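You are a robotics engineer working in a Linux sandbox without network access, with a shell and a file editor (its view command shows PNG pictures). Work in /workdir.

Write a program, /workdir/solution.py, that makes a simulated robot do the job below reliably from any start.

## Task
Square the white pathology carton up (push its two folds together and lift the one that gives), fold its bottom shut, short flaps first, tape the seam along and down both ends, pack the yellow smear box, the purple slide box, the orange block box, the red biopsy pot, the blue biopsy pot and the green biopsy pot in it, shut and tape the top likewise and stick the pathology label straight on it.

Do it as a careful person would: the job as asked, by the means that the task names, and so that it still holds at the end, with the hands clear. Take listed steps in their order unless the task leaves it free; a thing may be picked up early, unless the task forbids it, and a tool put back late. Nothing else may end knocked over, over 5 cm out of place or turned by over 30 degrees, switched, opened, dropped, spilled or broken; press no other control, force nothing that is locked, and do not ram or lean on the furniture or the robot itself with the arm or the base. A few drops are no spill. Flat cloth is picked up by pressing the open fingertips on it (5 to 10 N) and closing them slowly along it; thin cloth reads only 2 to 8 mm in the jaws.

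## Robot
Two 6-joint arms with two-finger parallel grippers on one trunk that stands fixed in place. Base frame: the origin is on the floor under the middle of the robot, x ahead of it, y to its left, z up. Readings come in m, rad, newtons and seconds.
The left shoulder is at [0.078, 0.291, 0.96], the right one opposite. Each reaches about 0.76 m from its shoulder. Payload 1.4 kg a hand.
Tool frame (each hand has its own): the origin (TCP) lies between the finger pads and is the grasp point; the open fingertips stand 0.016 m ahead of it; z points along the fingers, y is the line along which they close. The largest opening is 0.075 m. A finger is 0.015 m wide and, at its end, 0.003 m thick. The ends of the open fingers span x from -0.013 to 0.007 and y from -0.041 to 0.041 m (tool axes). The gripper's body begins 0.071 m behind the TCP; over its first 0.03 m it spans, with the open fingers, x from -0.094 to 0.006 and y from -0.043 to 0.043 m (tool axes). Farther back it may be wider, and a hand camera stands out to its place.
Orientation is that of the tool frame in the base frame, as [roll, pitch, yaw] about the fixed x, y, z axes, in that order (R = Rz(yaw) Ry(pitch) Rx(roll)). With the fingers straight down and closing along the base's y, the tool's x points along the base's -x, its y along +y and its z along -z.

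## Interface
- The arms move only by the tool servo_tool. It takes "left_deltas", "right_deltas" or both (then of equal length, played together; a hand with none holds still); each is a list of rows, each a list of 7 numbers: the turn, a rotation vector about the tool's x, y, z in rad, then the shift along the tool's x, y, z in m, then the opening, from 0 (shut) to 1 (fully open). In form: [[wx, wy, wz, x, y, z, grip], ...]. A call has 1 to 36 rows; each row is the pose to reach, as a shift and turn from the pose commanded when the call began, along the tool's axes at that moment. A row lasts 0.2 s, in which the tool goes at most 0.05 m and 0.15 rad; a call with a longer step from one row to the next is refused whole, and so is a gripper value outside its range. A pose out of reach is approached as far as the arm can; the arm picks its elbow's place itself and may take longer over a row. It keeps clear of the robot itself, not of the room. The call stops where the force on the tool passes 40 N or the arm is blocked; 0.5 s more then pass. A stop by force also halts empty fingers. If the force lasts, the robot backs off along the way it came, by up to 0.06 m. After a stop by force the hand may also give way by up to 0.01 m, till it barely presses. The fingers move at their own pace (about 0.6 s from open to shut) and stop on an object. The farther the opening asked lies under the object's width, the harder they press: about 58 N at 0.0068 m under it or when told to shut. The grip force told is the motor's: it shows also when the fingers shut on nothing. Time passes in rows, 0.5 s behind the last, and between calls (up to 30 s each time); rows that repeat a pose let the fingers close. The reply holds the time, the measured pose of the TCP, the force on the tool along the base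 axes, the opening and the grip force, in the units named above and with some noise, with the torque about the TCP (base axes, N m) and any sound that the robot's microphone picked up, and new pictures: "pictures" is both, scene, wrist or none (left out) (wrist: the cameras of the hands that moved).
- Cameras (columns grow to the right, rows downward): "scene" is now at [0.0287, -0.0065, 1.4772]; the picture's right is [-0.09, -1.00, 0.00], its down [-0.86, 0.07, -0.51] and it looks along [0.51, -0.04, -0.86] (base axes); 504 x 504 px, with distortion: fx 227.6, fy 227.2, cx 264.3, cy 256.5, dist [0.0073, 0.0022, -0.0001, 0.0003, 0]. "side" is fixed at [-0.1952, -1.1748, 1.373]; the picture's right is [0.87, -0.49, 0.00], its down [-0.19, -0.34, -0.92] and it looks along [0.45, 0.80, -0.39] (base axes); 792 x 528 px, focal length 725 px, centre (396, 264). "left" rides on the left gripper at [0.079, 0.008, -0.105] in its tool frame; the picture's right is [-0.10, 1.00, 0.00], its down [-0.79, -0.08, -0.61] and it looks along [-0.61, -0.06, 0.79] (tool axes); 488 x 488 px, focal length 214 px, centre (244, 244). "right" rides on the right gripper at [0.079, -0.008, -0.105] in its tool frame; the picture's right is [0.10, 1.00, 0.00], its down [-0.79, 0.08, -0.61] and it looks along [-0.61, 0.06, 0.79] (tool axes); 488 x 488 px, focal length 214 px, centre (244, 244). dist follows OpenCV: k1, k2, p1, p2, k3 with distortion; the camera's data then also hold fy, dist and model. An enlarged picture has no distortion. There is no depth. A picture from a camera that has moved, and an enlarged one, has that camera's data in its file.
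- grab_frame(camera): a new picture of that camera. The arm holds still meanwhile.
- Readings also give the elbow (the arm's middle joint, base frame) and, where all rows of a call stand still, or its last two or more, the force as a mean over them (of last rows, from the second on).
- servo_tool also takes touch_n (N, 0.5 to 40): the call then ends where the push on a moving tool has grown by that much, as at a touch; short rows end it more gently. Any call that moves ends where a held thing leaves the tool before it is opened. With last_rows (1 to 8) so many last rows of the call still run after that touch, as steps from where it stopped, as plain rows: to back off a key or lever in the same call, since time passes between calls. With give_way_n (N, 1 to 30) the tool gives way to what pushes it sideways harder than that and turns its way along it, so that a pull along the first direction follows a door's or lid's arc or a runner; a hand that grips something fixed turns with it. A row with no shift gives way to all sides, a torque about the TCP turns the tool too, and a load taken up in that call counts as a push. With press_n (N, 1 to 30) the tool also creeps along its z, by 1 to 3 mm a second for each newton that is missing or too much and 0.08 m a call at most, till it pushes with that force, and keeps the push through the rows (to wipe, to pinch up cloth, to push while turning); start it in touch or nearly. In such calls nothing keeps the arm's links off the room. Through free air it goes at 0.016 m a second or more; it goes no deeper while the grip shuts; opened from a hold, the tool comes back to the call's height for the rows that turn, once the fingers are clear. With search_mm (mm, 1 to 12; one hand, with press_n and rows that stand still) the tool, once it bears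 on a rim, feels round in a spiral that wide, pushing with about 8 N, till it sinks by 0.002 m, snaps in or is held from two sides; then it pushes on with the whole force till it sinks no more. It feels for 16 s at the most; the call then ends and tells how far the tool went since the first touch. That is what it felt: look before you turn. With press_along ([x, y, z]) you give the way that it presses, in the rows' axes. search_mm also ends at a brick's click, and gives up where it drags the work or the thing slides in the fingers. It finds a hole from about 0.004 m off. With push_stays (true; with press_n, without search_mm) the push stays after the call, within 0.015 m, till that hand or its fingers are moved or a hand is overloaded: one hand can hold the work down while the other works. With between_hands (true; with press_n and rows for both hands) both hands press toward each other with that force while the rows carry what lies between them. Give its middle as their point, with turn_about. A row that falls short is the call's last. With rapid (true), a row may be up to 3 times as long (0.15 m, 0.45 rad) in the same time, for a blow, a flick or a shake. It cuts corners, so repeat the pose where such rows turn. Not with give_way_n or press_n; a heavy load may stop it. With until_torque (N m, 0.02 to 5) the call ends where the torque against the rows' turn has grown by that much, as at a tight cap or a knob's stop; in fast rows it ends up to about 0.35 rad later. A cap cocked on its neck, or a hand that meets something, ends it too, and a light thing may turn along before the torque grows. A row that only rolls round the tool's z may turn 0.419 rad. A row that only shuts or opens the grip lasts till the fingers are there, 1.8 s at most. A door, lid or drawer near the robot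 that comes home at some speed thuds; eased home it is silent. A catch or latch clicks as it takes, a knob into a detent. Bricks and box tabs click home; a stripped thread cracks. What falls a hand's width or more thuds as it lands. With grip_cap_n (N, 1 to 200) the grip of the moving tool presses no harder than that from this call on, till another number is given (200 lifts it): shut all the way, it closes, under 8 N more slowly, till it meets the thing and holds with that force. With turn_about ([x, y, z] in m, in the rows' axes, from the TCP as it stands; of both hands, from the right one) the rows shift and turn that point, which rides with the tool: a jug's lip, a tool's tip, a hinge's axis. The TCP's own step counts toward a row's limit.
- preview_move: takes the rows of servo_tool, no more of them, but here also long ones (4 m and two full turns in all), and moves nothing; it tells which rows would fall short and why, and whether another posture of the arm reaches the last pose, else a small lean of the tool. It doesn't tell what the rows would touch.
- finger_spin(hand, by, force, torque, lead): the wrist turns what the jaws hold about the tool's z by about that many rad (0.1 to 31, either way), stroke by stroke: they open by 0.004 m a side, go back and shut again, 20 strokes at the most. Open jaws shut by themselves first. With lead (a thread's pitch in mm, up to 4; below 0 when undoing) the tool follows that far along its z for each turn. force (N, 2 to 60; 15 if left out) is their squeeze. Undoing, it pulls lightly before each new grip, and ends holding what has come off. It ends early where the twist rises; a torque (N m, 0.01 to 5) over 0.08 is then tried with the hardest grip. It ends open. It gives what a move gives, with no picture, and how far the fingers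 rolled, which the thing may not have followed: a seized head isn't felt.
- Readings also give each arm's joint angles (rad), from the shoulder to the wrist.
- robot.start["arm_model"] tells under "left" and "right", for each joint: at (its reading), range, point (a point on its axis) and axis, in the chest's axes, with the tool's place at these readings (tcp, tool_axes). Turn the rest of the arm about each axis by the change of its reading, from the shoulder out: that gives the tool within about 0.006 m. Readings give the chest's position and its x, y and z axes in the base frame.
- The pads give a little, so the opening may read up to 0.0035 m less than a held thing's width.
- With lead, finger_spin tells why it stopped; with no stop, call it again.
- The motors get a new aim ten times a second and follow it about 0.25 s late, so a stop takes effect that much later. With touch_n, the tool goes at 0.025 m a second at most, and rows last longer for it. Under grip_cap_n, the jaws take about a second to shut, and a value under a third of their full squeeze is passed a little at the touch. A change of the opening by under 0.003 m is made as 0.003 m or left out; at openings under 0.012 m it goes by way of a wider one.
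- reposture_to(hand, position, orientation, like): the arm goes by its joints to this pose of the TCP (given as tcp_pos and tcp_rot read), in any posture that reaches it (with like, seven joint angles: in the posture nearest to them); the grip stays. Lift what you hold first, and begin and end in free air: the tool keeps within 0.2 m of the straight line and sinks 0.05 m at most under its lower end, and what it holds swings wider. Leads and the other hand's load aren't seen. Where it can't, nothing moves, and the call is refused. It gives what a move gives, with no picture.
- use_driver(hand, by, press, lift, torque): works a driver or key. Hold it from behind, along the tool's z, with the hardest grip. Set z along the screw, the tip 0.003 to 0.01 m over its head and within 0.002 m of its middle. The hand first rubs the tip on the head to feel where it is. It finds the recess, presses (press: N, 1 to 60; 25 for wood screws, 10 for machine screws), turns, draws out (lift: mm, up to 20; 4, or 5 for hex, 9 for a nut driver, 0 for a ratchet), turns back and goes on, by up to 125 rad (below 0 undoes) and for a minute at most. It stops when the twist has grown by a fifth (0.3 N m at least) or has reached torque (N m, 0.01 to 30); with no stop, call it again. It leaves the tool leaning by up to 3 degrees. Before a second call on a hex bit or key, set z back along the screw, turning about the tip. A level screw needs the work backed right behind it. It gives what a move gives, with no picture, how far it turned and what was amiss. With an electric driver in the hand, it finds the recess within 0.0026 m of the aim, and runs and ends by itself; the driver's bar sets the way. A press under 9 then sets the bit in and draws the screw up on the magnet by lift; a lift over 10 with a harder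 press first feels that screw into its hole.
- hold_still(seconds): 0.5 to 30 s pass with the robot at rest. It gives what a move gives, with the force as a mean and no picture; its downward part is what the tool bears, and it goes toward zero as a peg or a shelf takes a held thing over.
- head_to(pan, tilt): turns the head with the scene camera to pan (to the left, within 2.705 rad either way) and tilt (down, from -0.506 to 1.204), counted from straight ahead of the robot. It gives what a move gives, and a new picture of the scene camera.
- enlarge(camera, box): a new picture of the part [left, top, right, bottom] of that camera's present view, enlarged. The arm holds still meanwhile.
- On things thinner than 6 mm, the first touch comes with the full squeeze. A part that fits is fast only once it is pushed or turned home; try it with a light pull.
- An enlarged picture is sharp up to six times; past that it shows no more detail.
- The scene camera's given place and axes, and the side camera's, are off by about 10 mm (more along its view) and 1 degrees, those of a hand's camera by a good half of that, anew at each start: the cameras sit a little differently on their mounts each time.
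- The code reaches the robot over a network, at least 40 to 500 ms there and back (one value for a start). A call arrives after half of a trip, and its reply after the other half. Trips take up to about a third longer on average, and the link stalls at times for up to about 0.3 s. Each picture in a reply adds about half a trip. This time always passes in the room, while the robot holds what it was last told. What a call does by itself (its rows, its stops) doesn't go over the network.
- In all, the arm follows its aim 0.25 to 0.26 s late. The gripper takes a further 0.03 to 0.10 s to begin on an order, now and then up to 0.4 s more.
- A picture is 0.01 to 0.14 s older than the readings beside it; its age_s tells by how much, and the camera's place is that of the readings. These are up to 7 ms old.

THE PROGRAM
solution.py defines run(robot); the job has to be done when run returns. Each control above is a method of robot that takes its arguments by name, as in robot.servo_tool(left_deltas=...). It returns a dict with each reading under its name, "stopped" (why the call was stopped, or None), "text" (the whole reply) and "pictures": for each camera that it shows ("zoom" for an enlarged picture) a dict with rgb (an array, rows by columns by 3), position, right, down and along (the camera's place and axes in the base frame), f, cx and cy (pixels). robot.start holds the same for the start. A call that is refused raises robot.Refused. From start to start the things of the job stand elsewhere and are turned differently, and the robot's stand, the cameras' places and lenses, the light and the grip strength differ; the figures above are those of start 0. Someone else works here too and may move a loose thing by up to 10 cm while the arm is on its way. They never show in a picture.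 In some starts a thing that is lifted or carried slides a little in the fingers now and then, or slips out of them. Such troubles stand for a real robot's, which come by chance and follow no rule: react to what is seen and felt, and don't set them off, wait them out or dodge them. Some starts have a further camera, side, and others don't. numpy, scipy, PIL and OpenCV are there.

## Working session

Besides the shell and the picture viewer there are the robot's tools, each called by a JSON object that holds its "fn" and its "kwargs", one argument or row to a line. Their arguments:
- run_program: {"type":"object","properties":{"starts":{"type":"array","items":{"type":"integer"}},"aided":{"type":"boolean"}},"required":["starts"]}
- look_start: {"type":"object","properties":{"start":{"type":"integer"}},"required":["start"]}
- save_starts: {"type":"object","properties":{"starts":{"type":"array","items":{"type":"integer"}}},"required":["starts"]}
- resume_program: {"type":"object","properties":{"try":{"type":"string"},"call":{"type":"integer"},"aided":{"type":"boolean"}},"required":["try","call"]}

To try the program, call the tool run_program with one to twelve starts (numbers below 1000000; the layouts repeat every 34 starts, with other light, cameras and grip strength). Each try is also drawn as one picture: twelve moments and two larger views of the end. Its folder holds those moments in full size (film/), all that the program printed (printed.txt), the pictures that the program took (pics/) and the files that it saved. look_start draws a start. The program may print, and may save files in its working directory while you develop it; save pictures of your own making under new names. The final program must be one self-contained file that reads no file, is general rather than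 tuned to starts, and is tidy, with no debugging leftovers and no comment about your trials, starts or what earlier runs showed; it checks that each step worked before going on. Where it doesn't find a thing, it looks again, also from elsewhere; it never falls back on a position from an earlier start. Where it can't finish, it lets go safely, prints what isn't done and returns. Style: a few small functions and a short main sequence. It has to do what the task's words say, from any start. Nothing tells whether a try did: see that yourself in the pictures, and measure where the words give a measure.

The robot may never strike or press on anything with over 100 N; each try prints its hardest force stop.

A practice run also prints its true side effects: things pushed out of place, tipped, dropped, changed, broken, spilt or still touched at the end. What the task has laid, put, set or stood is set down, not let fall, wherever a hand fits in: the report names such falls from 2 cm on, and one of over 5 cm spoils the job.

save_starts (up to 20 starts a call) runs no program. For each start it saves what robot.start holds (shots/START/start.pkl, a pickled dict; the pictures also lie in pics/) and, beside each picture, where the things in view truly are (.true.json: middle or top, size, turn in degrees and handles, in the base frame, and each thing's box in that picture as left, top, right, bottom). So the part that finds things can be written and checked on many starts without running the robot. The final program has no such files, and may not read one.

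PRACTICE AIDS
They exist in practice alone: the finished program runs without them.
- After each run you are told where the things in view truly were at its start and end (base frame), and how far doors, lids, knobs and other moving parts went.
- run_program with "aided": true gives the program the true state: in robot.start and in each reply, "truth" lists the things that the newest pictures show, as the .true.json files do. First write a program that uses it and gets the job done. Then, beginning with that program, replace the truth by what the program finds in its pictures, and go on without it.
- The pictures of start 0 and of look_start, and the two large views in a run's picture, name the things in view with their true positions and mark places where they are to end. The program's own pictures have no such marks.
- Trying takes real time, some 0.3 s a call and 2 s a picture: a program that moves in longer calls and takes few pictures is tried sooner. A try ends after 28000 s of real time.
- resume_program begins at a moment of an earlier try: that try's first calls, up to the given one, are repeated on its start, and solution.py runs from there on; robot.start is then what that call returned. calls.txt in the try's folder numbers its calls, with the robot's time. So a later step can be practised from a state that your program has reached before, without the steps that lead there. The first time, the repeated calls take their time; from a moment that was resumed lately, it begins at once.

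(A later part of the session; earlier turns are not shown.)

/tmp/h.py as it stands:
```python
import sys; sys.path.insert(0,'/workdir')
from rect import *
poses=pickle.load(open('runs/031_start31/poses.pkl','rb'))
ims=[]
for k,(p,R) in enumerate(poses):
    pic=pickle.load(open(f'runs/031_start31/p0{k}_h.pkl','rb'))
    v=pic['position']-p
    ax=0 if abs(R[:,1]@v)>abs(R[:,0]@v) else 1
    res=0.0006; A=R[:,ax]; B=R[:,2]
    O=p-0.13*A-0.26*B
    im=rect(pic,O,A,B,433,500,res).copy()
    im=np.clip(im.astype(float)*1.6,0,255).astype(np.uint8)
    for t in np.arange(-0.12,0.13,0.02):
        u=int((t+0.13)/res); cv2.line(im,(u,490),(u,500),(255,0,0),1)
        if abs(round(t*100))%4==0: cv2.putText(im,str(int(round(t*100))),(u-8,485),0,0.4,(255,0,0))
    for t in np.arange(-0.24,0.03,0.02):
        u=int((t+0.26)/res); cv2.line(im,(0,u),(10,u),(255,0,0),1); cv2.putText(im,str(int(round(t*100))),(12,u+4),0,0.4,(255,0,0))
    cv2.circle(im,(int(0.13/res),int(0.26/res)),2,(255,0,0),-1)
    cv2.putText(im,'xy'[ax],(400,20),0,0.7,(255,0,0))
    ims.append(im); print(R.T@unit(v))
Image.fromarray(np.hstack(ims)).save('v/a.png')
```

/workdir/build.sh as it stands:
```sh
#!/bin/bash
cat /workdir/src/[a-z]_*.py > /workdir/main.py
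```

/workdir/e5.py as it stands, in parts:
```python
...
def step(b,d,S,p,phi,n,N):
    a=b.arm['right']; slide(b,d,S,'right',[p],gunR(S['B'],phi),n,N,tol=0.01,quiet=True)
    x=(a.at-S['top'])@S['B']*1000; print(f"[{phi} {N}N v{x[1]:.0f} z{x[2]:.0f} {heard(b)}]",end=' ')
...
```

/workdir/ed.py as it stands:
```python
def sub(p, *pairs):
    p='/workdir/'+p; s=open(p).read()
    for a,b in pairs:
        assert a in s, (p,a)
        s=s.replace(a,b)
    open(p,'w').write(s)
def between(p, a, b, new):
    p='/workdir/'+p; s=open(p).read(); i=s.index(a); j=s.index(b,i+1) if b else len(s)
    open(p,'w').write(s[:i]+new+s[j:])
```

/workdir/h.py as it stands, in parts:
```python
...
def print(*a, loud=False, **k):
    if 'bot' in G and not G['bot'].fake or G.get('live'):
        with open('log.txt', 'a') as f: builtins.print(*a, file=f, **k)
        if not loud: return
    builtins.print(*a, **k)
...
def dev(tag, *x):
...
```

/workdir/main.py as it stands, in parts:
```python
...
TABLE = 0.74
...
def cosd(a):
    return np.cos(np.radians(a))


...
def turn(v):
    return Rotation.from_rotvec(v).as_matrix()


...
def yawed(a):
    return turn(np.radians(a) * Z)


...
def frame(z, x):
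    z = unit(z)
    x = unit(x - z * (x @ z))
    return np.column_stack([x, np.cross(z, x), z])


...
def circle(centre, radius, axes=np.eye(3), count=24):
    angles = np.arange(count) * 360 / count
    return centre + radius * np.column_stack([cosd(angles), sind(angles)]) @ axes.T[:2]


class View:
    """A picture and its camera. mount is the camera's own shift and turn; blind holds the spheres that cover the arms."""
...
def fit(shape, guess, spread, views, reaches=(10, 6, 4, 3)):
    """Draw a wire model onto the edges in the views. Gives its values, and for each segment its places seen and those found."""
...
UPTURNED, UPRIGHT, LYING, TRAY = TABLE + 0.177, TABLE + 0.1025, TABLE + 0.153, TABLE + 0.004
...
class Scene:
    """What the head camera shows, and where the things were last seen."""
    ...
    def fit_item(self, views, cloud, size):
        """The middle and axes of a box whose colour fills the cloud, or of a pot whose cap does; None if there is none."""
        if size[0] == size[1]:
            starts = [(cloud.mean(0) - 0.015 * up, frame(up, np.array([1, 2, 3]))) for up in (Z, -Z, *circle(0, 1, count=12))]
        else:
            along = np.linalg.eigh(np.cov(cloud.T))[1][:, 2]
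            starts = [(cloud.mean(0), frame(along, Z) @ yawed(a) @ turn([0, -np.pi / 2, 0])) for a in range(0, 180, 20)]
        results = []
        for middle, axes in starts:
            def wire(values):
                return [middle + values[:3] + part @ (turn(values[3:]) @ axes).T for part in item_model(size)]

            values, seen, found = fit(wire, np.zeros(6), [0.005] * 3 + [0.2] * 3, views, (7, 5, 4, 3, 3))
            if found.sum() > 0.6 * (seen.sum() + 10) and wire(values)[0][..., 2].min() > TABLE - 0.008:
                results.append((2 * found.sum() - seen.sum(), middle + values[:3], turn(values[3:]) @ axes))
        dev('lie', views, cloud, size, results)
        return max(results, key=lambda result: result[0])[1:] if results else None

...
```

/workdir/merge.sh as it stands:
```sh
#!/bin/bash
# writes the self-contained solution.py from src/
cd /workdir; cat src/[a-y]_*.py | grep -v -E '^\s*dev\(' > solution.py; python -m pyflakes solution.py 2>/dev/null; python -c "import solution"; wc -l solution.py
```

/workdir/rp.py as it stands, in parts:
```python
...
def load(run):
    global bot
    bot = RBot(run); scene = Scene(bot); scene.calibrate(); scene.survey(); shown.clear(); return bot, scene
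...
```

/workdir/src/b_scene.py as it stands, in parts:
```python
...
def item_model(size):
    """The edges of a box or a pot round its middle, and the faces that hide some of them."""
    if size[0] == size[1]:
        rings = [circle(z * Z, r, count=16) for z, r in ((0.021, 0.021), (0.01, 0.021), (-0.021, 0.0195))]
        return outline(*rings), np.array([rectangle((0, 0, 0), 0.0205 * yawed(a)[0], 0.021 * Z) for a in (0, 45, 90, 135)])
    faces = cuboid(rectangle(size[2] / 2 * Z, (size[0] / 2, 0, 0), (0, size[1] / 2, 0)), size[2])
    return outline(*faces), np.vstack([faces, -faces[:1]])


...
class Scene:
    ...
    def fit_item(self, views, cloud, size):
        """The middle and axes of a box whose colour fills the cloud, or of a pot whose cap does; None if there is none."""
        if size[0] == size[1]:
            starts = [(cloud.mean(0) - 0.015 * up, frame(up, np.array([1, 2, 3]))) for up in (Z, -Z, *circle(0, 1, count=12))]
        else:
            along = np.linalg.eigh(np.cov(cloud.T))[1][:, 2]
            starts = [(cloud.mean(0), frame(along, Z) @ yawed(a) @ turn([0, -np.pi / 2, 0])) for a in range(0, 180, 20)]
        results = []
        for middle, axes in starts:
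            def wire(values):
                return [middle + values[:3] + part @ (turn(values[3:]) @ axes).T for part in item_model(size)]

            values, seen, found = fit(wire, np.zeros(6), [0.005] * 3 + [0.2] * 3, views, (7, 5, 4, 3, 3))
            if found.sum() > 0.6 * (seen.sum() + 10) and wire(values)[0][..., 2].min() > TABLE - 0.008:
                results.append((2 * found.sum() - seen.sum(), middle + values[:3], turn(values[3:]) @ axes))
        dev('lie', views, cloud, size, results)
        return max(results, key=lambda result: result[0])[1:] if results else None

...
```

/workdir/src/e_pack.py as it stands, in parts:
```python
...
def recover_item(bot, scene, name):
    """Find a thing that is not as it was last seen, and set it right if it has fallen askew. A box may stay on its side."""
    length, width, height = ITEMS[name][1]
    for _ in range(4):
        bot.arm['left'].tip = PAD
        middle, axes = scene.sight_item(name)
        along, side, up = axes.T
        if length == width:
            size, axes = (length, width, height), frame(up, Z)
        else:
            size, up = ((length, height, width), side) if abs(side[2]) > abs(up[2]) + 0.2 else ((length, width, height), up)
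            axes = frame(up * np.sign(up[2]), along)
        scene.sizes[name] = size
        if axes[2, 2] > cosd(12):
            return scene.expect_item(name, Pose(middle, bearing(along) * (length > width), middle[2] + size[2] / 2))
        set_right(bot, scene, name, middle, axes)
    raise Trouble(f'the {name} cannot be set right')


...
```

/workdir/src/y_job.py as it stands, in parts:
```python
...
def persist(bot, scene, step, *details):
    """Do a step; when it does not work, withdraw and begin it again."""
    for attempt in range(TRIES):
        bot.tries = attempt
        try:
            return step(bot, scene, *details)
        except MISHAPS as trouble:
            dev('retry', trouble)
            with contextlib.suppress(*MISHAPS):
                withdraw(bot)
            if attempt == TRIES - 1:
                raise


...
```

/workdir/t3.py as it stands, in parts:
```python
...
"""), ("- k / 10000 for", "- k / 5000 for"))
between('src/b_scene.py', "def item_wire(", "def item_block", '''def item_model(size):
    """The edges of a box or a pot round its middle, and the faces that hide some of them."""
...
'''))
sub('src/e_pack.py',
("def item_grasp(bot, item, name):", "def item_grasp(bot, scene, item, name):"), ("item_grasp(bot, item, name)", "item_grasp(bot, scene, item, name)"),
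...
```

View /tmp/m.png

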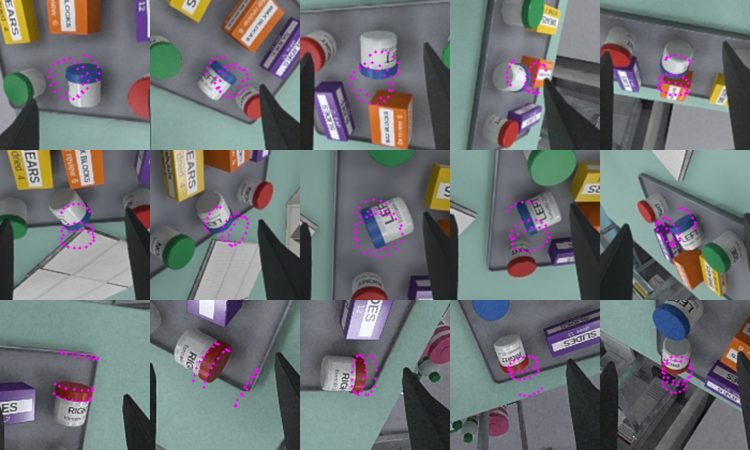

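```bash
cd /workdir && python - <<'E'
from ed import *
sub('src/b_scene.py', ("""            starts = [(cloud.mean(0) - 0.015 * up, frame(up, np.array([1, 2, 3]))) for up in (Z, -Z, *circle(0, 1, count=12))]
""", """            starts = [(cloud.mean(0) - 0.015 * up, frame(up, np.array([1, 2, 3]))) for up in (Z, -Z, *circle(0, 1, count=16))]
"""), ("""        results = []
        for middle, axes in starts:
""", """        results, resting = [], [(np.r_[middle[:2], TRAY + np.abs(axes[2]) @ size / 2 if size[0] > size[1] else TRAY + size[2] / 2], axes) for middle, axes in starts]
        for middle, axes in starts + resting:
"""))
E
./build.sh; cat > t36.py <<'E'
import sys, glob, pickle, re, time, numpy as np, cv2
import main
from main import *
res = []
main.dev = lambda tag, *x: res.append(x[-1])
for f in sorted(glob.glob('runs/123_start*/*lie.pkl')):
    d = pickle.load(open(f, 'rb')); n = int(f.split('/p')[1][:3])
    line = [l for l in open(f.rsplit('/', 1)[0] + '/log.txt') if l.startswith(f'   lie {n} ')][0].strip()
    views = []
    for s in d['views']:
        v = View.__new__(View); v.__dict__.update(s); v.rgb = v.rgb.astype(np.float32); v.tone = cv2.GaussianBlur(np.log(v.rgb + 15), (0, 0), 0.8); views.append(v)
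    key = (f.split('/')[1], line.split('true')[1][:4])
    if sys.argv[1:] and sum(k == key for k in getattr(main, 'seenk', [])) >= int(sys.argv[1]): continue
    main.seenk = getattr(main, 'seenk', []) + [key]
    t = time.time(); lie = Scene.fit_item(None, views, d['cloud'], d['size'])
    rs = sorted(res[-1], key=lambda r: -r[0])
    print(f[9:-8], line[8:110], '=>', [(round(r[0]), round(np.degrees(np.arccos(r[2][2, 2])))) for r in rs[:4]], lie and np.round(lie[0] * 1000))
E
OMP_NUM_THREADS=1 python t36.py 5
```

```text
start1005/p035 1 [69, 61, 52, 47] [409 568 781] tilt 93 true red [19 -41 -17] 86 => [(126, 84), (113, 85), (66, 95), (63, 94)] [417. 534. 765.]
start1005/p037 2 [56, 48] [392 546 765] tilt 11 true red [23 -23 -1] 86 => [(136, 84), (120, 86), (77, 93), (72, 2)] [402. 529. 765.]
start1005/p043 675 [178, 171, 163, 156] [348 544 761] tilt 108 true pur [10 -6 0] 90 => [(183, 96), (173, 53), (170, 108), (164, 106)] [348. 542. 764.]
start1005/p045 546 [259, 259, 253, 193] [399 527 785] tilt 91 true pur [11 -5 -2] 90 => [(259, 91), (259, 91), (259, 91), (259, 91)] [399. 527. 785.]
start1005/p047 421 [260, 257, 256, 222] [330 453 795] tilt 90 true pur [10 -4 0] 90 => [(260, 90), (257, 90), (254, 91), (216, 177)] [330. 453. 795.]
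start1005/p052 8 [83, 62, 52, 46] [407 370 770] tilt 82 true gre [9 -13 -6] 86 => [(131, 85), (117, 85), (87, 95), (85, 82)] [409. 363. 763.]
start1005/p054 39 [137] [415 355 766] tilt 0 true gre [8 -5 -1] 0 => [(137, 0), (137, 0), (112, 177), (57, 93)] [415. 355. 766.]
start1005/p060 71 [74, 72, 72, 65] [405 391 783] tilt 116 true yel [-22 0 -8] 33 => [(84, 139), (82, 105), (82, 118), (78, 16)] [401. 392. 767.]
start1005/p061 857 [154, 148, 131, 129] [371 398 756] tilt 17 true yel [8 -5 -1] 0 => [(162, 17), (150, 178), (150, 177), (132, 39)] [371. 398. 756.]
start1005/p063 190 [146, 124, 109, 77] [317 373 762] tilt 60 true yel [12 -9 -7] 0 => [(157, 63), (145, 6), (142, 60), (125, 120)] [317. 372. 766.]
start1005/p064 244 [113, 86, 57] [320 367 757] tilt 15 true yel [10 -4 -2] 0 => [(114, 67), (113, 14), (102, 40), (98, 23)] [318. 372. 764.]
start1005/p066 147 [281, 220, 220, 174] [321 369 755] tilt 1 true yel [9 -3 0] 0 => [(281, 1), (220, 31), (218, 179), (209, 179)] [321. 369. 755.]
start1007/p027 259 [211, 171, 155, 142] [549 328 792] tilt 179 true pur [7 -4 1] 0 => [(211, 179), (167, 86), (155, 102), (144, 22)] [549. 328. 792.]
start1007/p033 91 [] [598 435 781] tilt 0 true yel [0 -23 -17] 90 => [] None
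start1007/p034 190 [] [592 421 771] tilt 0 true yel [6 -9 -7] 90 => [] None
start1007/p035 48 [] [600 437 784] tilt 0 true yel [-2 -25 -20] 90 => [] None
start1007/p036 84 [] [598 435 781] tilt 0 true yel [0 -23 -17] 90 => [] None
start1007/p037 151 [] [592 420 771] tilt 0 true yel [6 -8 -7] 90 => [] None
start1007/p060 69 [] [518 346 756] tilt 0 true ora [22 -12 5] 0 => [] None
start1007/p061 34 [] [518 348 756] tilt 0 true ora [22 -14 5] 0 => [] None
start1007/p066 02 [120] [553 464 765] tilt 2 true gre [10 -6 0] 0 => [(120, 2), (118, 2), (112, 176)] [553. 464. 765.]
start20/p039 4 [] [325 472 782] tilt 0 true blu [9 -22 -18] 86 => [(107, 85), (84, 91), (46, 88)] [325. 455. 763.]
start20/p040 5 [] [326 471 783] tilt 0 true blu [8 -21 -19] 86 => [(103, 86), (75, 90), (55, 91)] [326. 455. 763.]
start20/p041 6 [] [324 471 783] tilt 0 true blu [10 -21 -19] 86 => [(103, 85), (79, 91), (47, 92)] [326. 455. 763.]
start20/p042 6 [] [327 471 783] tilt 0 true blu [7 -21 -19] 86 => [(109, 86), (93, 87), (59, 90), (47, 99)] [326. 455. 763.]
start20/p043 5 [] [326 471 783] tilt 0 true blu [8 -21 -19] 86 => [(99, 86), (68, 90), (58, 90)] [326. 455. 763.]
start20/p049 181 [170, 156, 137, 133] [382 532 760] tilt 7 true pur [11 -5 -1] 0 => [(166, 7), (165, 7), (156, 179), (149, 179)] [383. 532. 760.]
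start20/p057 9 [51] [230 471 776] tilt 94 true gre [17 -9 -12] 86 => [(106, 83), (94, 84), (81, 91), (53, 91)] [235. 464. 765.]
start20/p059 54 [85] [256 449 764] tilt 1 true gre [11 -4 1] 0 => [(94, 176), (85, 1), (83, 1)] [257. 447. 764.]
start20/p064 591 [135, 121, 116, 79] [315 548 771] tilt 84 true ora [11 -3 -4] 90 => [(125, 91), (117, 84), (116, 91), (101, 89)] [315. 548. 769.]
start25/p031 921 [199, 172, 160, 152] [458 425 755] tilt 16 true yel [6 -3 0] 0 => [(191, 16), (172, 173), (172, 173), (169, 41)] [459. 425. 754.]
start25/p032 867 [184, 167, 160, 141] [458 425 755] tilt 15 true yel [6 -2 0] 0 => [(192, 15), (167, 164), (160, 172), (158, 172)] [458. 425. 756.]
start25/p033 965 [174, 169, 162, 141] [457 425 756] tilt 15 true yel [8 -2 -1] 0 => [(171, 172), (170, 15), (167, 172), (164, 165)] [455. 424. 758.]
start25/p034 935 [172, 163, 145, 143] [453 425 759] tilt 173 true yel [12 -2 -4] 0 => [(191, 15), (172, 173), (171, 173), (145, 165)] [458. 425. 755.]
start25/p040 666 [174, 170, 132, 100] [506 441 769] tilt 89 true ora [9 -2 -2] 90 => [(174, 89), (172, 88), (170, 88), (170, 89)] [506. 441. 769.]
start25/p046 5 [] [505 331 780] tilt 0 true blu [0 15 -16] 86 => [(81, 85), (57, 88), (54, 87), (49, 94)] [498. 347. 762.]
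start25/p047 5 [] [504 334 779] tilt 0 true blu [1 12 -15] 86 => [(115, 85), (102, 86), (72, 94), (67, 95)] [498. 348. 761.]
start25/p048 6 [] [505 331 779] tilt 0 true blu [0 15 -15] 86 => [(75, 86), (63, 89), (53, 95), (49, 100)] [496. 347. 763.]
start25/p049 3 [] [503 333 779] tilt 0 true blu [2 13 -15] 86 => [(106, 86), (101, 85), (73, 96), (67, 94)] [496. 348. 762.]
start25/p050 7 [] [504 330 780] tilt 0 true blu [1 16 -16] 86 => [(79, 86), (67, 90), (50, 98), (47, 95)] [496. 347. 763.]
start25/p066 74 [121, 99, 67] [591 432 757] tilt 172 true pur [1 2 2] 0 => [(121, 172), (95, 66), (80, 140), (65, 152)] [591. 432. 757.]
```

```bash
cd /workdir && python - <<'E'
from ed import *
between('src/b_scene.py', "        if size[0] == size[1]:\n            starts = [(cloud.mean(0) - 0.015", "        dev('lie'", """        spot, pot, results = cloud.mean(0), size[0] == size[1], []
        if pot:
            starts = [(spot - 0.015 * up, frame(up, np.array([1, 2, 3]))) for up in (Z, -Z, *circle(0, 1, count=16))]
            starts += [(np.r_[middle[:2], TRAY + size[2] / 2], axes) for middle, axes in starts]
        else:
            along = np.linalg.eigh(np.cov(cloud.T))[1][:, 2]
            starts = [(spot, frame(along, Z) @ yawed(a) @ turn([0, -np.pi / 2, 0])) for a in range(0, 180, 15)]
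        for middle, axes in starts:
            def wire(values):
                return [middle + values[:3] + part @ (turn(values[3:]) @ axes).T for part in item_model(size)]

            values, seen, found = fit(wire, np.zeros(6), [0.005] * 3 + [0.2] * 3, views, (7, 5, 4, 3, 3))
            p, R = middle + values[:3], turn(values[3:]) @ axes
            if found.sum() > 0.6 * (seen.sum() + 10) and wire(values)[0][..., 2].min() > TABLE - 0.008 and (not pot or (spot - p) @ R[:, 2] > 0):
                results.append((2 * found.sum() - seen.sum(), p, R))
""")
sub('src/e_pack.py', ("cosd(12)", "cosd(19)"))
sub('src/y_job.py', ("""            dev('retry', trouble)
""", """            print(f'{step.__name__} has not worked: {trouble}.')
            dev('retry', trouble)
"""))
E
./build.sh; OMP_NUM_THREADS=1 python t36.py 3 | sed 's/\[[0-9, ]*\] \[[0-9 ]*\] tilt//'; grep -n "persist\|RETRY" h.py | head
```

```text
start1005/p035 1  93 true red [19 -41 -17] 86 => [(126, 84), (113, 85), (66, 95), (63, 94)] [417. 534. 765.]
start1005/p037 2  11 true red [23 -23 -1] 86 => [(136, 84), (120, 86), (77, 93), (72, 2)] [402. 529. 765.]
start1005/p043 675  108 true pur [10 -6 0] 90 => [(170, 108), (166, 13), (160, 170), (159, 93)] [348. 544. 761.]
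start1005/p045 546  91 true pur [11 -5 -2] 90 => [(259, 91), (259, 91), (259, 91), (253, 91)] [399. 527. 785.]
start1005/p047 421  90 true pur [10 -4 0] 90 => [(260, 90), (258, 91), (258, 90), (257, 91)] [330. 453. 795.]
start1005/p052 8  82 true gre [9 -13 -6] 86 => [(131, 85), (117, 85), (87, 95), (85, 82)] [409. 363. 763.]
start1005/p054 39  0 true gre [8 -5 -1] 0 => [(137, 0), (137, 0), (57, 93)] [415. 355. 766.]
start1005/p060 71  116 true yel [-22 0 -8] 33 => [(70, 116), (67, 106), (64, 71), (56, 176)] [405. 391. 783.]
start1005/p061 857  17 true yel [8 -5 -1] 0 => [(154, 177), (150, 178), (148, 15), (121, 136)] [370. 396. 758.]
start1005/p063 190  60 true yel [12 -9 -7] 0 => [(267, 2), (142, 60), (105, 140), (77, 121)] [321. 367. 755.]
start1007/p027 259  179 true pur [7 -4 1] 0 => [(221, 179), (211, 179), (166, 14), (153, 102)] [549. 328. 793.]
start1007/p033 91  0 true yel [0 -23 -17] 90 => [] None
start1007/p034 190  0 true yel [6 -9 -7] 90 => [] None
start1007/p035 48  0 true yel [-2 -25 -20] 90 => [] None
start1007/p060 69  0 true ora [22 -12 5] 0 => [] None
start1007/p061 34  0 true ora [22 -14 5] 0 => [] None
start1007/p066 02  2 true gre [10 -6 0] 0 => [(120, 2), (118, 2)] [553. 464. 765.]
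start20/p039 4  0 true blu [9 -22 -18] 86 => [(107, 85), (84, 91), (46, 88)] [325. 455. 763.]
start20/p040 5  0 true blu [8 -21 -19] 86 => [(103, 86), (75, 90), (55, 91)] [326. 455. 763.]
start20/p041 6  0 true blu [10 -21 -19] 86 => [(103, 85), (79, 91), (47, 92)] [326. 455. 763.]
start20/p049 181  7 true pur [11 -5 -1] 0 => [(163, 6), (156, 179), (144, 92), (141, 58)] [382. 532. 760.]
start20/p057 9  94 true gre [17 -9 -12] 86 => [(106, 83), (94, 84), (81, 91), (53, 91)] [235. 464. 765.]
start20/p059 54  1 true gre [11 -4 1] 0 => [(85, 1), (83, 1)] [256. 449. 764.]
start20/p064 591  84 true ora [11 -3 -4] 90 => [(129, 91), (124, 92), (117, 84), (104, 91)] [316. 548. 769.]
start25/p031 921  16 true yel [6 -3 0] 0 => [(180, 25), (172, 173), (163, 41), (155, 15)] [454. 424. 754.]
start25/p032 867  15 true yel [6 -2 0] 0 => [(176, 15), (169, 164), (160, 172), (145, 41)] [457. 425. 756.]
start25/p033 965  15 true yel [8 -2 -1] 0 => [(200, 25), (170, 165), (167, 172), (163, 15)] [454. 425. 754.]
start25/p040 666  89 true ora [9 -2 -2] 90 => [(174, 89), (174, 88), (152, 6), (100, 72)] [506. 441. 769.]
start25/p046 5  0 true blu [0 15 -16] 86 => [(81, 85), (57, 88), (54, 87), (49, 94)] [498. 347. 762.]
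start25/p047 5  0 true blu [1 12 -15] 86 => [(115, 85), (102, 86), (72, 94), (67, 95)] [498. 348. 761.]
start25/p048 6  0 true blu [0 15 -15] 86 => [(75, 86), (63, 89), (53, 95), (49, 100)] [496. 347. 763.]
start25/p066 74  172 true pur [1 2 2] 0 => [(128, 80), (121, 172), (95, 66), (69, 135)] [591. 432. 758.]
103:        tb = [t for t in traceback.extract_tb(x[0].__traceback__) if t.name not in ('staged', '<lambda>', 'go', 'both', 'move', 'travel', 'reach', 'route', '<listcomp>', 'persist', 'play')]
105:        print('   RETRY', bot.n, bot.stage, ' '.join(f'{t.name[:8]}:{t.lineno}' for t in tb), str(x[0])[:60], loud=True); return
```

```bash
cd /workdir && python - <<'E'
from ed import *
sub('src/b_scene.py', ("""            p, R = middle + values[:3], turn(values[3:]) @ axes
            if found.sum() > 0.6 * (seen.sum() + 10) and wire(values)[0][..., 2].min() > TABLE - 0.008 and (not pot or (spot - p) @ R[:, 2] > 0):
                results.append((2 * found.sum() - seen.sum(), p, R))
""", """            p, R, sunk = middle + values[:3], turn(values[3:]) @ axes, max(0, TABLE + 0.002 - wire(values)[0][..., 2].min())
            if found.sum() > 0.6 * (seen.sum() + 10) and sunk < 0.01 and (not pot or (spot - p) @ R[:, 2] > 0):
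                results.append((2 * found.sum() - seen.sum() - 10000 * sunk, p, R))
"""))
E
./build.sh; OMP_NUM_THREADS=1 python t36.py 4 | sed 's/\[[0-9, ]*\] \[[0-9 ]*\] tilt//' | grep -E "yel|pur|ora" | grep -v None | cut -c1-120; ./merge.sh
```

```text
start1005/p043 675  108 true pur [10 -6 0] 90 => [(148, 101), (122, 170), (114, 13), (101, 50)] [348. 542. 764.]
start1005/p045 546  91 true pur [11 -5 -2] 90 => [(259, 91), (259, 91), (259, 91), (253, 91)] [399. 527. 785.]
start1005/p047 421  90 true pur [10 -4 0] 90 => [(260, 90), (258, 91), (258, 90), (257, 91)] [330. 453. 795.]
start1005/p060 71  116 true yel [-22 0 -8] 33 => [(70, 116), (67, 106), (64, 71), (56, 176)] [405. 391. 783.]
start1005/p061 857  17 true yel [8 -5 -1] 0 => [(154, 177), (150, 178), (125, 15), (93, 155)] [370. 396. 758.]
start1005/p063 190  60 true yel [12 -9 -7] 0 => [(267, 2), (55, 140), (43, 60), (-12, 121)] [321. 367. 755.]
start1005/p064 244  15 true yel [10 -4 -2] 0 => [(111, 9), (88, 177), (59, 22), (57, 165)] [322. 368. 755.]
start1007/p027 259  179 true pur [7 -4 1] 0 => [(221, 179), (211, 179), (166, 14), (153, 102)] [549. 328. 793.]
start20/p049 181  7 true pur [11 -5 -1] 0 => [(163, 6), (156, 179), (141, 58), (129, 92)] [382. 532. 760.]
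start20/p064 591  84 true ora [11 -3 -4] 90 => [(129, 91), (124, 92), (117, 84), (104, 91)] [316. 548. 769.]
start25/p031 921  16 true yel [6 -3 0] 0 => [(171, 173), (136, 15), (120, 165), (108, 25)] [455. 424. 757.]
start25/p032 867  15 true yel [6 -2 0] 0 => [(160, 172), (146, 15), (131, 164), (91, 41)] [456. 425. 758.]
start25/p033 965  15 true yel [8 -2 -1] 0 => [(167, 172), (145, 15), (140, 165), (126, 25)] [455. 424. 758.]
start25/p034 935  173 true yel [12 -2 -4] 0 => [(172, 173), (150, 15), (116, 164), (108, 25)] [453. 425. 759.]
start25/p040 666  89 true ora [9 -2 -2] 90 => [(174, 89), (174, 88), (152, 6), (97, 112)] [506. 441. 769.]
start25/p066 74  172 true pur [1 2 2] 0 => [(63, 80), (60, 172), (4, 66), (-25, 135)] [591. 432. 758.]
2272 solution.py
```

{"fn": "run_program", "kwargs": {
  "starts": [1012,1013,1014,1015,1016,1017,1018,1019,1020,1021,1022,1023]
}}

```text
start 1012: the program ran to its end; ended at 2443 s after 1223 calls; force stops 0; side effects: none; picture: runs/124_start1012/film.png
truly, at the start (base frame, m): white pathology carton middle [0.395, 0.144, 0.742], turned -123.0 degrees; yellow smear box middle [0.297, 0.521, 0.755], turned -102.0 degrees; white pathology carton inside top [0.358, 0.168, 0.818], turned -123.0 degrees; purple slide box middle [0.462, 0.481, 0.759], turned -101.0 degrees; orange block box middle [0.379, 0.501, 0.761], turned -108.0 degrees; red biopsy pot middle [0.439, 0.389, 0.765], turned -104.0 degrees; blue biopsy pot middle [0.357, 0.409, 0.765], turned -104.0 degrees; green biopsy pot middle [0.274, 0.429, 0.765], turned -104.0 degrees; pathology label middle [0.395, -0.444, 0.815], turned -64.0 degrees; white pathology carton back wall middle [0.313, 0.018, 0.751], turned to 178.0 degrees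 (shut 90.0, open 0.0); white pathology carton back bottom flap middle [0.239, 0.067, 0.751], turned to 0.0 degrees (shut 90.0, open 0.0); white pathology carton right bottom flap middle [0.223, 0.035, 0.744], turned to -0.0 degrees (shut 90.0, open 0.0); white pathology carton left bottom flap middle [0.343, 0.22, 0.748], turned to 0.0 degrees (shut 90.0, open 0.0); white pathology carton back top flap middle [0.387, -0.03, 0.751], turned to 0.0 degrees (shut 90.0, open 0.0); specimen tray middle [0.37, 0.462, 0.746], turned -104.0 degrees; white pathology carton front bottom flap middle [0.32, 0.192, 0.742], turned to 0.0 degrees (shut 90.0, open 0.0)
truly, at the end (base frame, m): white pathology carton middle [0.436, 0.019, 0.792], turned 91.0 degrees; yellow smear box middle [0.477, 0.024, 0.756], turned -89.0 degrees; white pathology carton inside top [0.513, 0.021, 0.748], turned 91.0 degrees; purple slide box middle [0.545, 0.028, 0.76], turned -88.0 degrees; orange block box middle [0.48, 0.097, 0.764], turned -90.0 degrees; red biopsy pot middle [0.553, 0.097, 0.768], turned 44.0 degrees; blue biopsy pot middle [0.549, -0.051, 0.768], turned -125.0 degrees; green biopsy pot middle [0.476, -0.047, 0.768], turned -53.0 degrees; pathology label middle [0.48, 0.015, 0.846], turned 1.0 degrees; specimen tray middle [0.37, 0.462, 0.746], turned -104.0 degrees; label feeder middle [0.419, -0.433, 0.777], turned -64.0 degrees; pink patient top middle [0.607, -0.453, 0.784], its own corners (two of the hem, then the upper outer ends) [[0.616, -0.547, 0.744], [0.588, -0.443, 0.742], [0.736, -0.534, 0.752], [0.548, -0.522, 0.741]], the middle of its top edge [0.64, -0.343, 0.744], 12% lying open
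truly, parts that move: white pathology carton back wall turns from 90 (shut) to 0 (open) degrees: 178 at the start, 45 to 178 on the way, 91 at the end; white pathology carton back bottom flap turns from 90 (shut) to 0 (open) degrees: 0 at the start, -12.8 to 90.3 on the way, 90 at the end; white pathology carton right bottom flap turns from 90 (shut) to 0 (open) degrees: -0 at the start, -0 to 138.7 on the way, 89.7 at the end; white pathology carton left bottom flap turns from 90 (shut) to 0 (open) degrees: 0 at the start, 0 to 148 on the way, 89.7 at the end; white pathology carton back top flap turns from 90 (shut) to 0 (open) degrees: 0 at the start, -0.6 to 90.3 on the way, 90.2 at the end; white pathology carton front bottom flap turns from 90 (shut) to 0 (open) degrees: 0 at the start, 0 to 90.3 on the way, 90 at the end; white pathology carton left wall turns from 90 (shut) to 0 (open) degrees: 2 at the start, 2 to 135 on the way, 89 at the end; white pathology carton left top flap turns from 90 (shut) to 0 (open) degrees: 0 at the start, -2.2 to 130 on the way, 89.9 at the end
tape has not worked: stopped in row 4 (right hand): the held thing left the tool; the commanded pose is now the measured one.
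pack has not worked: stopped in row 7 (left hand): the held thing left the tool; the commanded pose is now the measured one.
Done.

start 1013: the program ran to its end; ended at 1941 s after 1229 calls; force stops 1, the hardest at 40 N; side effects: none; picture: runs/124_start1013/film.png
truly, at the start (base frame, m): white pathology carton middle [0.469, 0.071, 0.742], turned -72.0 degrees; yellow smear box middle [0.494, 0.456, 0.755], turned -168.0 degrees; white pathology carton inside top [0.427, 0.057, 0.818], turned -72.0 degrees; purple slide box middle [0.524, 0.288, 0.759], turned -167.0 degrees; orange block box middle [0.509, 0.372, 0.761], turned -174.0 degrees; red biopsy pot middle [0.431, 0.272, 0.765], turned -170.0 degrees; blue biopsy pot middle [0.416, 0.355, 0.765], turned -170.0 degrees; green biopsy pot middle [0.401, 0.439, 0.765], turned -170.0 degrees; pathology label middle [0.491, -0.474, 0.815], turned -96.0 degrees; white pathology carton left bottom flap middle [0.378, 0.078, 0.748], turned to 0.0 degrees (shut 90.0, open 0.0); white pathology carton front bottom flap middle [0.385, 0.044, 0.742], turned to 0.0 degrees (shut 90.0, open 0.0); specimen tray middle [0.47, 0.365, 0.746], turned -170.0 degrees; white pathology carton back bottom flap middle [0.431, -0.099, 0.751], turned to 0.0 degrees (shut 90.0, open 0.0); white pathology carton left wall middle [0.458, 0.104, 0.748], turned to 2.0 degrees (shut 90.0, open 0.0); white pathology carton right bottom flap middle [0.446, -0.131, 0.744], turned to -0.0 degrees (shut 90.0, open 0.0); white pathology carton left top flap middle [0.539, 0.131, 0.748], turned to 0.0 degrees (shut 90.0, open 0.0)
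truly, at the end (base frame, m): white pathology carton middle [0.443, 0.004, 0.792], turned 90.0 degrees; yellow smear box middle [0.477, 0.009, 0.756], turned -89.0 degrees; white pathology carton inside top [0.519, 0.005, 0.748], turned 90.0 degrees; purple slide box middle [0.561, 0.001, 0.761], turned -89.0 degrees; orange block box middle [0.497, 0.08, 0.775], turned -90.0 degrees; red biopsy pot middle [0.568, 0.063, 0.768], turned -18.0 degrees; blue biopsy pot middle [0.544, -0.06, 0.768], turned 177.0 degrees; green biopsy pot middle [0.478, -0.076, 0.768], turned 178.0 degrees; pathology label middle [0.488, 0.001, 0.845], turned 1.0 degrees; label feeder middle [0.517, -0.477, 0.777], turned -96.0 degrees; specimen tray middle [0.47, 0.365, 0.746], turned -170.0 degrees; red tape gun middle [0.477, -0.296, 0.769], turned 1.0 degrees
truly, parts that move: white pathology carton left bottom flap turns from 90 (shut) to 0 (open) degrees: 0 at the start, 0 to 149.5 on the way, 89.7 at the end; white pathology carton front bottom flap turns from 90 (shut) to 0 (open) degrees: 0 at the start, 0 to 90.3 on the way, 90 at the end; white pathology carton back bottom flap turns from 90 (shut) to 0 (open) degrees: 0 at the start, -18 to 90.3 on the way, 90 at the end; white pathology carton left wall turns from 90 (shut) to 0 (open) degrees: 2 at the start, 2 to 97.8 on the way, 89.1 at the end; white pathology carton right bottom flap turns from 90 (shut) to 0 (open) degrees: -0 at the start, -0.4 to 141.7 on the way, 89.7 at the end; white pathology carton left top flap turns from 90 (shut) to 0 (open) degrees: 0 at the start, -10.7 to 130 on the way, 90 at the end; white pathology carton back wall turns from 90 (shut) to 0 (open) degrees: 178 at the start, 45 to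 178 on the way, 90.9 at the end; white pathology carton right wall turns from 90 (shut) to 0 (open) degrees: 2 at the start, 2 to 135 on the way, 89.1 at the end
square_up has not worked: stopped in row 3 (left hand): the force on the tool passed its limit at 40 N (the readings are from after the stop); the commanded pose is now the measured one.
fold_short_flaps has not worked: the short flaps do not stay down.
Done.

start 1014: the program ran to its end; ended at 1902 s after 1112 calls; force stops 0; side effects: none; picture: runs/124_start1014/film.png
truly, at the start (base frame, m): white pathology carton middle [0.457, 0.053, 0.742], turned -84.0 degrees; yellow smear box middle [0.582, 0.41, 0.755], turned 136.0 degrees; white pathology carton inside top [0.413, 0.049, 0.818], turned -84.0 degrees; purple slide box middle [0.459, 0.292, 0.759], turned 137.0 degrees; orange block box middle [0.521, 0.351, 0.761], turned 130.0 degrees; red biopsy pot middle [0.394, 0.361, 0.765], turned 134.0 degrees; blue biopsy pot middle [0.455, 0.42, 0.765], turned 134.0 degrees; green biopsy pot middle [0.516, 0.478, 0.765], turned 134.0 degrees; pathology label middle [0.466, -0.449, 0.815], turned -107.0 degrees; white pathology carton back bottom flap middle [0.384, -0.105, 0.751], turned to 0.0 degrees (shut 90.0, open 0.0); white pathology carton front bottom flap middle [0.369, 0.044, 0.742], turned to 0.0 degrees (shut 90.0, open 0.0); white pathology carton left bottom flap middle [0.369, 0.079, 0.748], turned to 0.0 degrees (shut 90.0, open 0.0); white pathology carton back wall middle [0.472, -0.096, 0.751], turned to 178.0 degrees (shut 90.0, open 0.0); white pathology carton left wall middle [0.454, 0.088, 0.748], turned to 2.0 degrees (shut 90.0, open 0.0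); white pathology carton back top flap middle [0.561, -0.087, 0.751], turned to 0.0 degrees (shut 90.0, open 0.0); white pathology carton front top flap middle [0.546, 0.062, 0.742], turned to 0.0 degrees (shut 90.0, open 0.0)
truly, at the end (base frame, m): white pathology carton middle [0.436, 0.014, 0.792], turned 87.0 degrees; yellow smear box middle [0.483, 0.01, 0.758], turned -90.0 degrees; white pathology carton inside top [0.513, 0.01, 0.748], turned 87.0 degrees; purple slide box middle [0.546, 0.015, 0.76], turned -91.0 degrees; orange block box middle [0.482, 0.084, 0.764], turned -93.0 degrees; red biopsy pot middle [0.554, 0.1, 0.768], turned -79.0 degrees; blue biopsy pot middle [0.544, -0.064, 0.768], turned 106.0 degrees; green biopsy pot middle [0.475, -0.057, 0.768], turned 101.0 degrees; pathology label middle [0.48, 0.01, 0.846], turned -2.0 degrees; label feeder middle [0.491, -0.456, 0.777], turned -107.0 degrees; specimen tray middle [0.493, 0.38, 0.746], turned 134.0 degrees
truly, parts that move: white pathology carton back bottom flap turns from 90 (shut) to 0 (open) degrees: 0 at the start, -24.9 to 90.3 on the way, 90 at the end; white pathology carton front bottom flap turns from 90 (shut) to 0 (open) degrees: 0 at the start, 0 to 90.3 on the way, 90 at the end; white pathology carton left bottom flap turns from 90 (shut) to 0 (open) degrees: 0 at the start, 0 to 147.7 on the way, 89.7 at the end; white pathology carton back wall turns from 90 (shut) to 0 (open) degrees: 178 at the start, 45 to 178 on the way, 91.1 at the end; white pathology carton left wall turns from 90 (shut) to 0 (open) degrees: 2 at the start, 2 to 135 on the way, 88.9 at the end; white pathology carton back top flap turns from 90 (shut) to 0 (open) degrees: 0 at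 the start, -0.2 to 90.3 on the way, 90.2 at the end; white pathology carton front top flap turns from 90 (shut) to 0 (open) degrees: 0 at the start, -11.5 to 90.3 on the way, 90.2 at the end; white pathology carton left top flap turns from 90 (shut) to 0 (open) degrees: 0 at the start, -1.7 to 130 on the way, 89.9 at the end
Done.

start 1015: the program ran to its end; ended at 1503 s after 926 calls; force stops 0; side effects: lab carton front bottom is still touched; picture: runs/124_start1015/film.png
truly, at the start (base frame, m): white pathology carton middle [0.508, 0.015, 0.742], turned -85.0 degrees; yellow smear box middle [0.425, 0.199, 0.755], turned 9.0 degrees; white pathology carton inside top [0.464, 0.011, 0.818], turned -85.0 degrees; purple slide box middle [0.403, 0.367, 0.759], turned 10.0 degrees; orange block box middle [0.414, 0.283, 0.761], turned 4.0 degrees; red biopsy pot middle [0.497, 0.379, 0.765], turned 7.0 degrees; blue biopsy pot middle [0.509, 0.295, 0.765], turned 7.0 degrees; green biopsy pot middle [0.52, 0.211, 0.765], turned 7.0 degrees; pathology label middle [0.537, -0.508, 0.815], turned -103.0 degrees; white pathology carton front bottom flap middle [0.42, 0.007, 0.742], turned to 0.0 degrees (shut 90.0, open 0.0); white pathology carton left bottom flap middle [0.42, 0.042, 0.748], turned to 0.0 degrees (shut 90.0, open 0.0); white pathology carton back bottom flap middle [0.432, -0.142, 0.751], turned to 0.0 degrees (shut 90.0, open 0.0); white pathology carton right bottom flap middle [0.439, -0.177, 0.744], turned to -0.0 degrees (shut 90.0, open 0.0); white pathology carton left wall middle [0.505, 0.05, 0.748], turned to 2.0 degrees (shut 90.0, open 0.0); white pathology carton back wall middle [0.521, -0.135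, 0.751], turned to 178.0 degrees (shut 90.0, open 0.0); white pathology carton right wall middle [0.524, -0.17, 0.744], turned to 2.0 degrees (shut 90.0, open 0.0)
truly, at the end (base frame, m): white pathology carton middle [0.21, -0.029, 0.82], turned -76.0 degrees; yellow smear box middle [0.425, 0.199, 0.755], turned 9.0 degrees; white pathology carton inside top [0.259, -0.009, 0.891], turned -76.0 degrees; purple slide box middle [0.403, 0.367, 0.759], turned 10.0 degrees; orange block box middle [0.414, 0.283, 0.761], turned 3.0 degrees; red biopsy pot middle [0.497, 0.379, 0.765], turned 7.0 degrees; blue biopsy pot middle [0.509, 0.295, 0.765], turned 7.0 degrees; green biopsy pot middle [0.52, 0.211, 0.765], turned 7.0 degrees; pathology label middle [0.537, -0.508, 0.815], turned -103.0 degrees; label feeder middle [0.562, -0.514, 0.777], turned -103.0 degrees; specimen tray middle [0.454, 0.288, 0.746], turned 7.0 degrees; red tape gun middle [0.521, -0.339, 0.769], turned 4.0 degrees
truly, parts that move: white pathology carton front bottom flap turns from 90 (shut) to 0 (open) degrees: 0 at the start, 0 to 0.2 on the way, 0.2 at the end; white pathology carton left bottom flap turns from 90 (shut) to 0 (open) degrees: 0 at the start, 0 to 1.4 on the way, 1.3 at the end; white pathology carton back bottom flap turns from 90 (shut) to 0 (open) degrees: 0 at the start, -14.5 to 1.8 on the way, -0.5 at the end; white pathology carton right bottom flap turns from 90 (shut) to 0 (open) degrees: -0 at the start, -0 to -0 on the way, -0 at the end; white pathology carton left wall turns from 90 (shut) to 0 (open) degrees: 2 at the start, 2 to 97.5 on the way, 87.1 at the end; white pathology carton back wall turns from 90 (shut) to 0 (open) degrees: 178 at the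 start, 45 to 178 on the way, 90.9 at the end; white pathology carton right wall turns from 90 (shut) to 0 (open) degrees: 2 at the start, 2 to 135 on the way, 89.1 at the end; white pathology carton left top flap turns from 90 (shut) to 0 (open) degrees: 0 at the start, 0 to 0 on the way, 0 at the end
stand_up has not worked: the carton has not turned over.
stand_up has not worked: the carton has not turned over.
stand_up has not worked: the carton has not turned over.
stand_up has not worked: the carton has not turned over.
stand_up has not worked: the carton has not turned over.
stand_up has not worked: the carton has not turned over.
stand_up has not worked: the carton has not turned over.
stand_up has not worked: the carton has not turned over.
Stopped: the carton has not turned over. Not done: squaring the carton up, shutting and taping the bottom, packing, shutting and taping the top, labelling

start 1016: the program ran to its end; ended at 1862 s after 1113 calls; force stops 0; side effects: none; picture: runs/124_start1016/film.png
truly, at the start (base frame, m): yellow smear box middle [0.458, 0.537, 0.755], turned 161.0 degrees; white pathology carton inside top [0.34, 0.17, 0.818], turned -118.0 degrees; purple slide box middle [0.397, 0.378, 0.759], turned 162.0 degrees; orange block box middle [0.427, 0.458, 0.761], turned 155.0 degrees; red biopsy pot middle [0.308, 0.412, 0.765], turned 159.0 degrees; blue biopsy pot middle [0.339, 0.492, 0.765], turned 159.0 degrees; green biopsy pot middle [0.369, 0.571, 0.765], turned 159.0 degrees; pathology label middle [0.382, -0.413, 0.815], turned -72.0 degrees; white pathology carton back wall middle [0.31, 0.016, 0.751], turned to 178.0 degrees (shut 90.0, open 0.0); white pathology carton right wall middle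 [0.293, -0.015, 0.744], turned to 2.0 degrees (shut 90.0, open 0.0); white pathology carton back bottom flap middle [0.231, 0.058, 0.751], turned to 0.0 degrees (shut 90.0, open 0.0); white pathology carton right bottom flap middle [0.218, 0.025, 0.744], turned to -0.0 degrees (shut 90.0, open 0.0); white pathology carton back top flap middle [0.388, -0.025, 0.751], turned to 0.0 degrees (shut 90.0, open 0.0); white pathology carton right top flap middle [0.368, -0.054, 0.744], turned to -0.0 degrees (shut 90.0, open 0.0); specimen tray middle [0.39, 0.472, 0.746], turned 159.0 degrees; white pathology carton left bottom flap middle [0.321, 0.22, 0.748], turned to 0.0 degrees (shut 90.0, open 0.0)
truly, at the end (base frame, m): white pathology carton middle [0.437, 0.017, 0.792], turned 91.0 degrees; yellow smear box middle [0.472, 0.013, 0.756], turned -89.0 degrees; white pathology carton inside top [0.514, 0.019, 0.748], turned 91.0 degrees; purple slide box middle [0.544, 0.014, 0.762], turned -92.0 degrees; orange block box middle [0.48, 0.09, 0.764], turned -84.0 degrees; red biopsy pot middle [0.549, 0.092, 0.768], turned 168.0 degrees; blue biopsy pot middle [0.54, -0.046, 0.768], turned -4.0 degrees; green biopsy pot middle [0.473, -0.051, 0.768], turned -12.0 degrees; pathology label middle [0.48, 0.012, 0.846], turned 1.0 degrees; specimen tray middle [0.39, 0.472, 0.746], turned 159.0 degrees; label feeder middle [0.407, -0.406, 0.777], turned -72.0 degrees; pink patient top middle [0.607, -0.453, 0.784], its own corners (two of the hem, then the upper outer ends) [[0.616, -0.547, 0.744], [0.588, -0.443, 0.742], [0.736, -0.534, 0.752], [0.548, -0.522, 0.741]], the middle of its top edge [0.64, -0.343, 0.744], 12% lying open; red tape gun middle [0.375, -0.226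, 0.769], turned -7.0 degrees
truly, parts that move: white pathology carton back wall turns from 90 (shut) to 0 (open) degrees: 178 at the start, 45 to 178 on the way, 90.2 at the end; white pathology carton right wall turns from 90 (shut) to 0 (open) degrees: 2 at the start, 2 to 135 on the way, 89.8 at the end; white pathology carton back bottom flap turns from 90 (shut) to 0 (open) degrees: 0 at the start, -15.3 to 90.3 on the way, 90 at the end; white pathology carton right bottom flap turns from 90 (shut) to 0 (open) degrees: -0 at the start, -0 to 136.4 on the way, 89.7 at the end; white pathology carton back top flap turns from 90 (shut) to 0 (open) degrees: 0 at the start, -0.4 to 90.3 on the way, 90.2 at the end; white pathology carton right top flap turns from 90 (shut) to 0 (open) degrees: -0 at the start, -0.5 to 130 on the way, 89.9 at the end; white pathology carton left bottom flap turns from 90 (shut) to 0 (open) degrees: 0 at the start, 0 to 144.7 on the way, 89.7 at the end; white pathology carton front bottom flap turns from 90 (shut) to 0 (open) degrees: 0 at the start, -1.2 to 90.3 on the way, 90 at the end
fold_long_flaps has not worked: the long flaps do not stay down.
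Done.

start 1017: the program ran to its end; ended at 1899 s after 1066 calls; force stops 1, the hardest at 77 N; side effects: none; picture: runs/124_start1017/film.png
truly, at the start (base frame, m): white pathology carton middle [0.418, -0.034, 0.742], turned -77.0 degrees; yellow smear box middle [0.347, 0.215, 0.755], turned 24.0 degrees; white pathology carton inside top [0.375, -0.044, 0.818], turned -77.0 degrees; purple slide box middle [0.283, 0.373, 0.759], turned 25.0 degrees; orange block box middle [0.315, 0.294, 0.761], turned 18.0 degrees; red biopsy pot middle [0.371, 0.408, 0.765], turned 22.0 degrees; blue biopsy pot middle [0.403, 0.33, 0.765], turned 22.0 degrees; green biopsy pot middle [0.435, 0.251, 0.765], turned 22.0 degrees; pathology label middle [0.34, -0.571, 0.815], turned -72.0 degrees; white pathology carton left bottom flap middle [0.328, -0.019, 0.748], turned to 0.0 degrees (shut 90.0, open 0.0); specimen tray middle [0.352, 0.309, 0.746], turned 22.0 degrees; white pathology carton front bottom flap middle [0.332, -0.054, 0.742], turned to 0.0 degrees (shut 90.0, open 0.0); white pathology carton left wall middle [0.41, 0.0, 0.748], turned to 2.0 degrees (shut 90.0, open 0.0); white pathology carton back bottom flap middle [0.366, -0.2, 0.751], turned to 0.0 degrees (shut 90.0, open 0.0); white pathology carton left top flap middle [0.493, 0.02, 0.748], turned to 0.0 degrees (shut 90.0, open 0.0); white pathology carton back wall middle [0.453, -0.18, 0.751], turned to 178.0 degrees (shut 90.0, open 0.0)
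truly, at the end (base frame, m): white pathology carton middle [0.523, 0.013, 0.792], turned -81.0 degrees; yellow smear box middle [0.488, 0.003, 0.756], turned -81.0 degrees; white pathology carton inside top [0.447, 0.001, 0.748], turned -81.0 degrees; purple slide box middle [0.424, -0.008, 0.76], turned -80.0 degrees; orange block box middle [0.493, -0.07, 0.764], turned -85.0 degrees; red biopsy pot middle [0.405, -0.08, 0.768], turned 3.0 degrees; blue biopsy pot middle [0.446, -0.066, 0.768], turned 29.0 degrees; green biopsy pot middle [0.448, -0.087, 0.81], turned 43.0 degrees; pathology label middle [0.34, -0.571, 0.815], turned -72.0 degrees; label feeder middle [0.365, -0.564, 0.777], turned -72.0 degrees; red tape gun middle [0.338, -0.317, 0.769], turned 56.0 degrees; specimen tray middle [0.352, 0.309, 0.746], turned 22.0 degrees; disinfectant spray trigger middle [0.63, 0.73, 0.979], turned to -0.0 degrees (shut 0.0, open 22.0); pink patient top middle [0.607, -0.603, 0.784], its own corners (two of the hem, then the upper outer ends) [[0.616, -0.697, 0.744], [0.588, -0.593, 0.742], [0.736, -0.684, 0.752], [0.548, -0.672, 0.741]], the middle of its top edge [0.64, -0.493, 0.744], 12% lying open; sponge middle [0.64, 0.62, 0.82]; disinfectant spray middle [0.63, 0.767, 0.917], turned 0.0 degrees
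truly, parts that move: white pathology carton left bottom flap turns from 90 (shut) to 0 (open) degrees: 0 at the start, 0 to 141.1 on the way, 89.7 at the end; white pathology carton front bottom flap turns from 90 (shut) to 0 (open) degrees: 0 at the start, 0 to 90.3 on the way, 90 at the end; white pathology carton left wall turns from 90 (shut) to 0 (open) degrees: 2 at the start, 2 to 135 on the way, 89 at the end; white pathology carton back bottom flap turns from 90 (shut) to 0 (open) degrees: 0 at the start, -15.3 to 90.3 on the way, 90 at the end; white pathology carton left top flap turns from 90 (shut) to 0 (open) degrees: 0 at the start, -0.6 to 0 on the way, -0.6 at the end; white pathology carton back wall turns from 90 (shut) to 0 (open) degrees: 178 at the start, 45 to 178 on the way, 91 at the end; white pathology carton front top flap turns from 90 (shut) to 0 (open) degrees: 0 at the start, -13.5 to 9 on the way, -0.6 at the end; disinfectant spray trigger turns from 0 (shut) to 22 (open) degrees: -0 at the start, -0 to -0 on the way, -0 at the end
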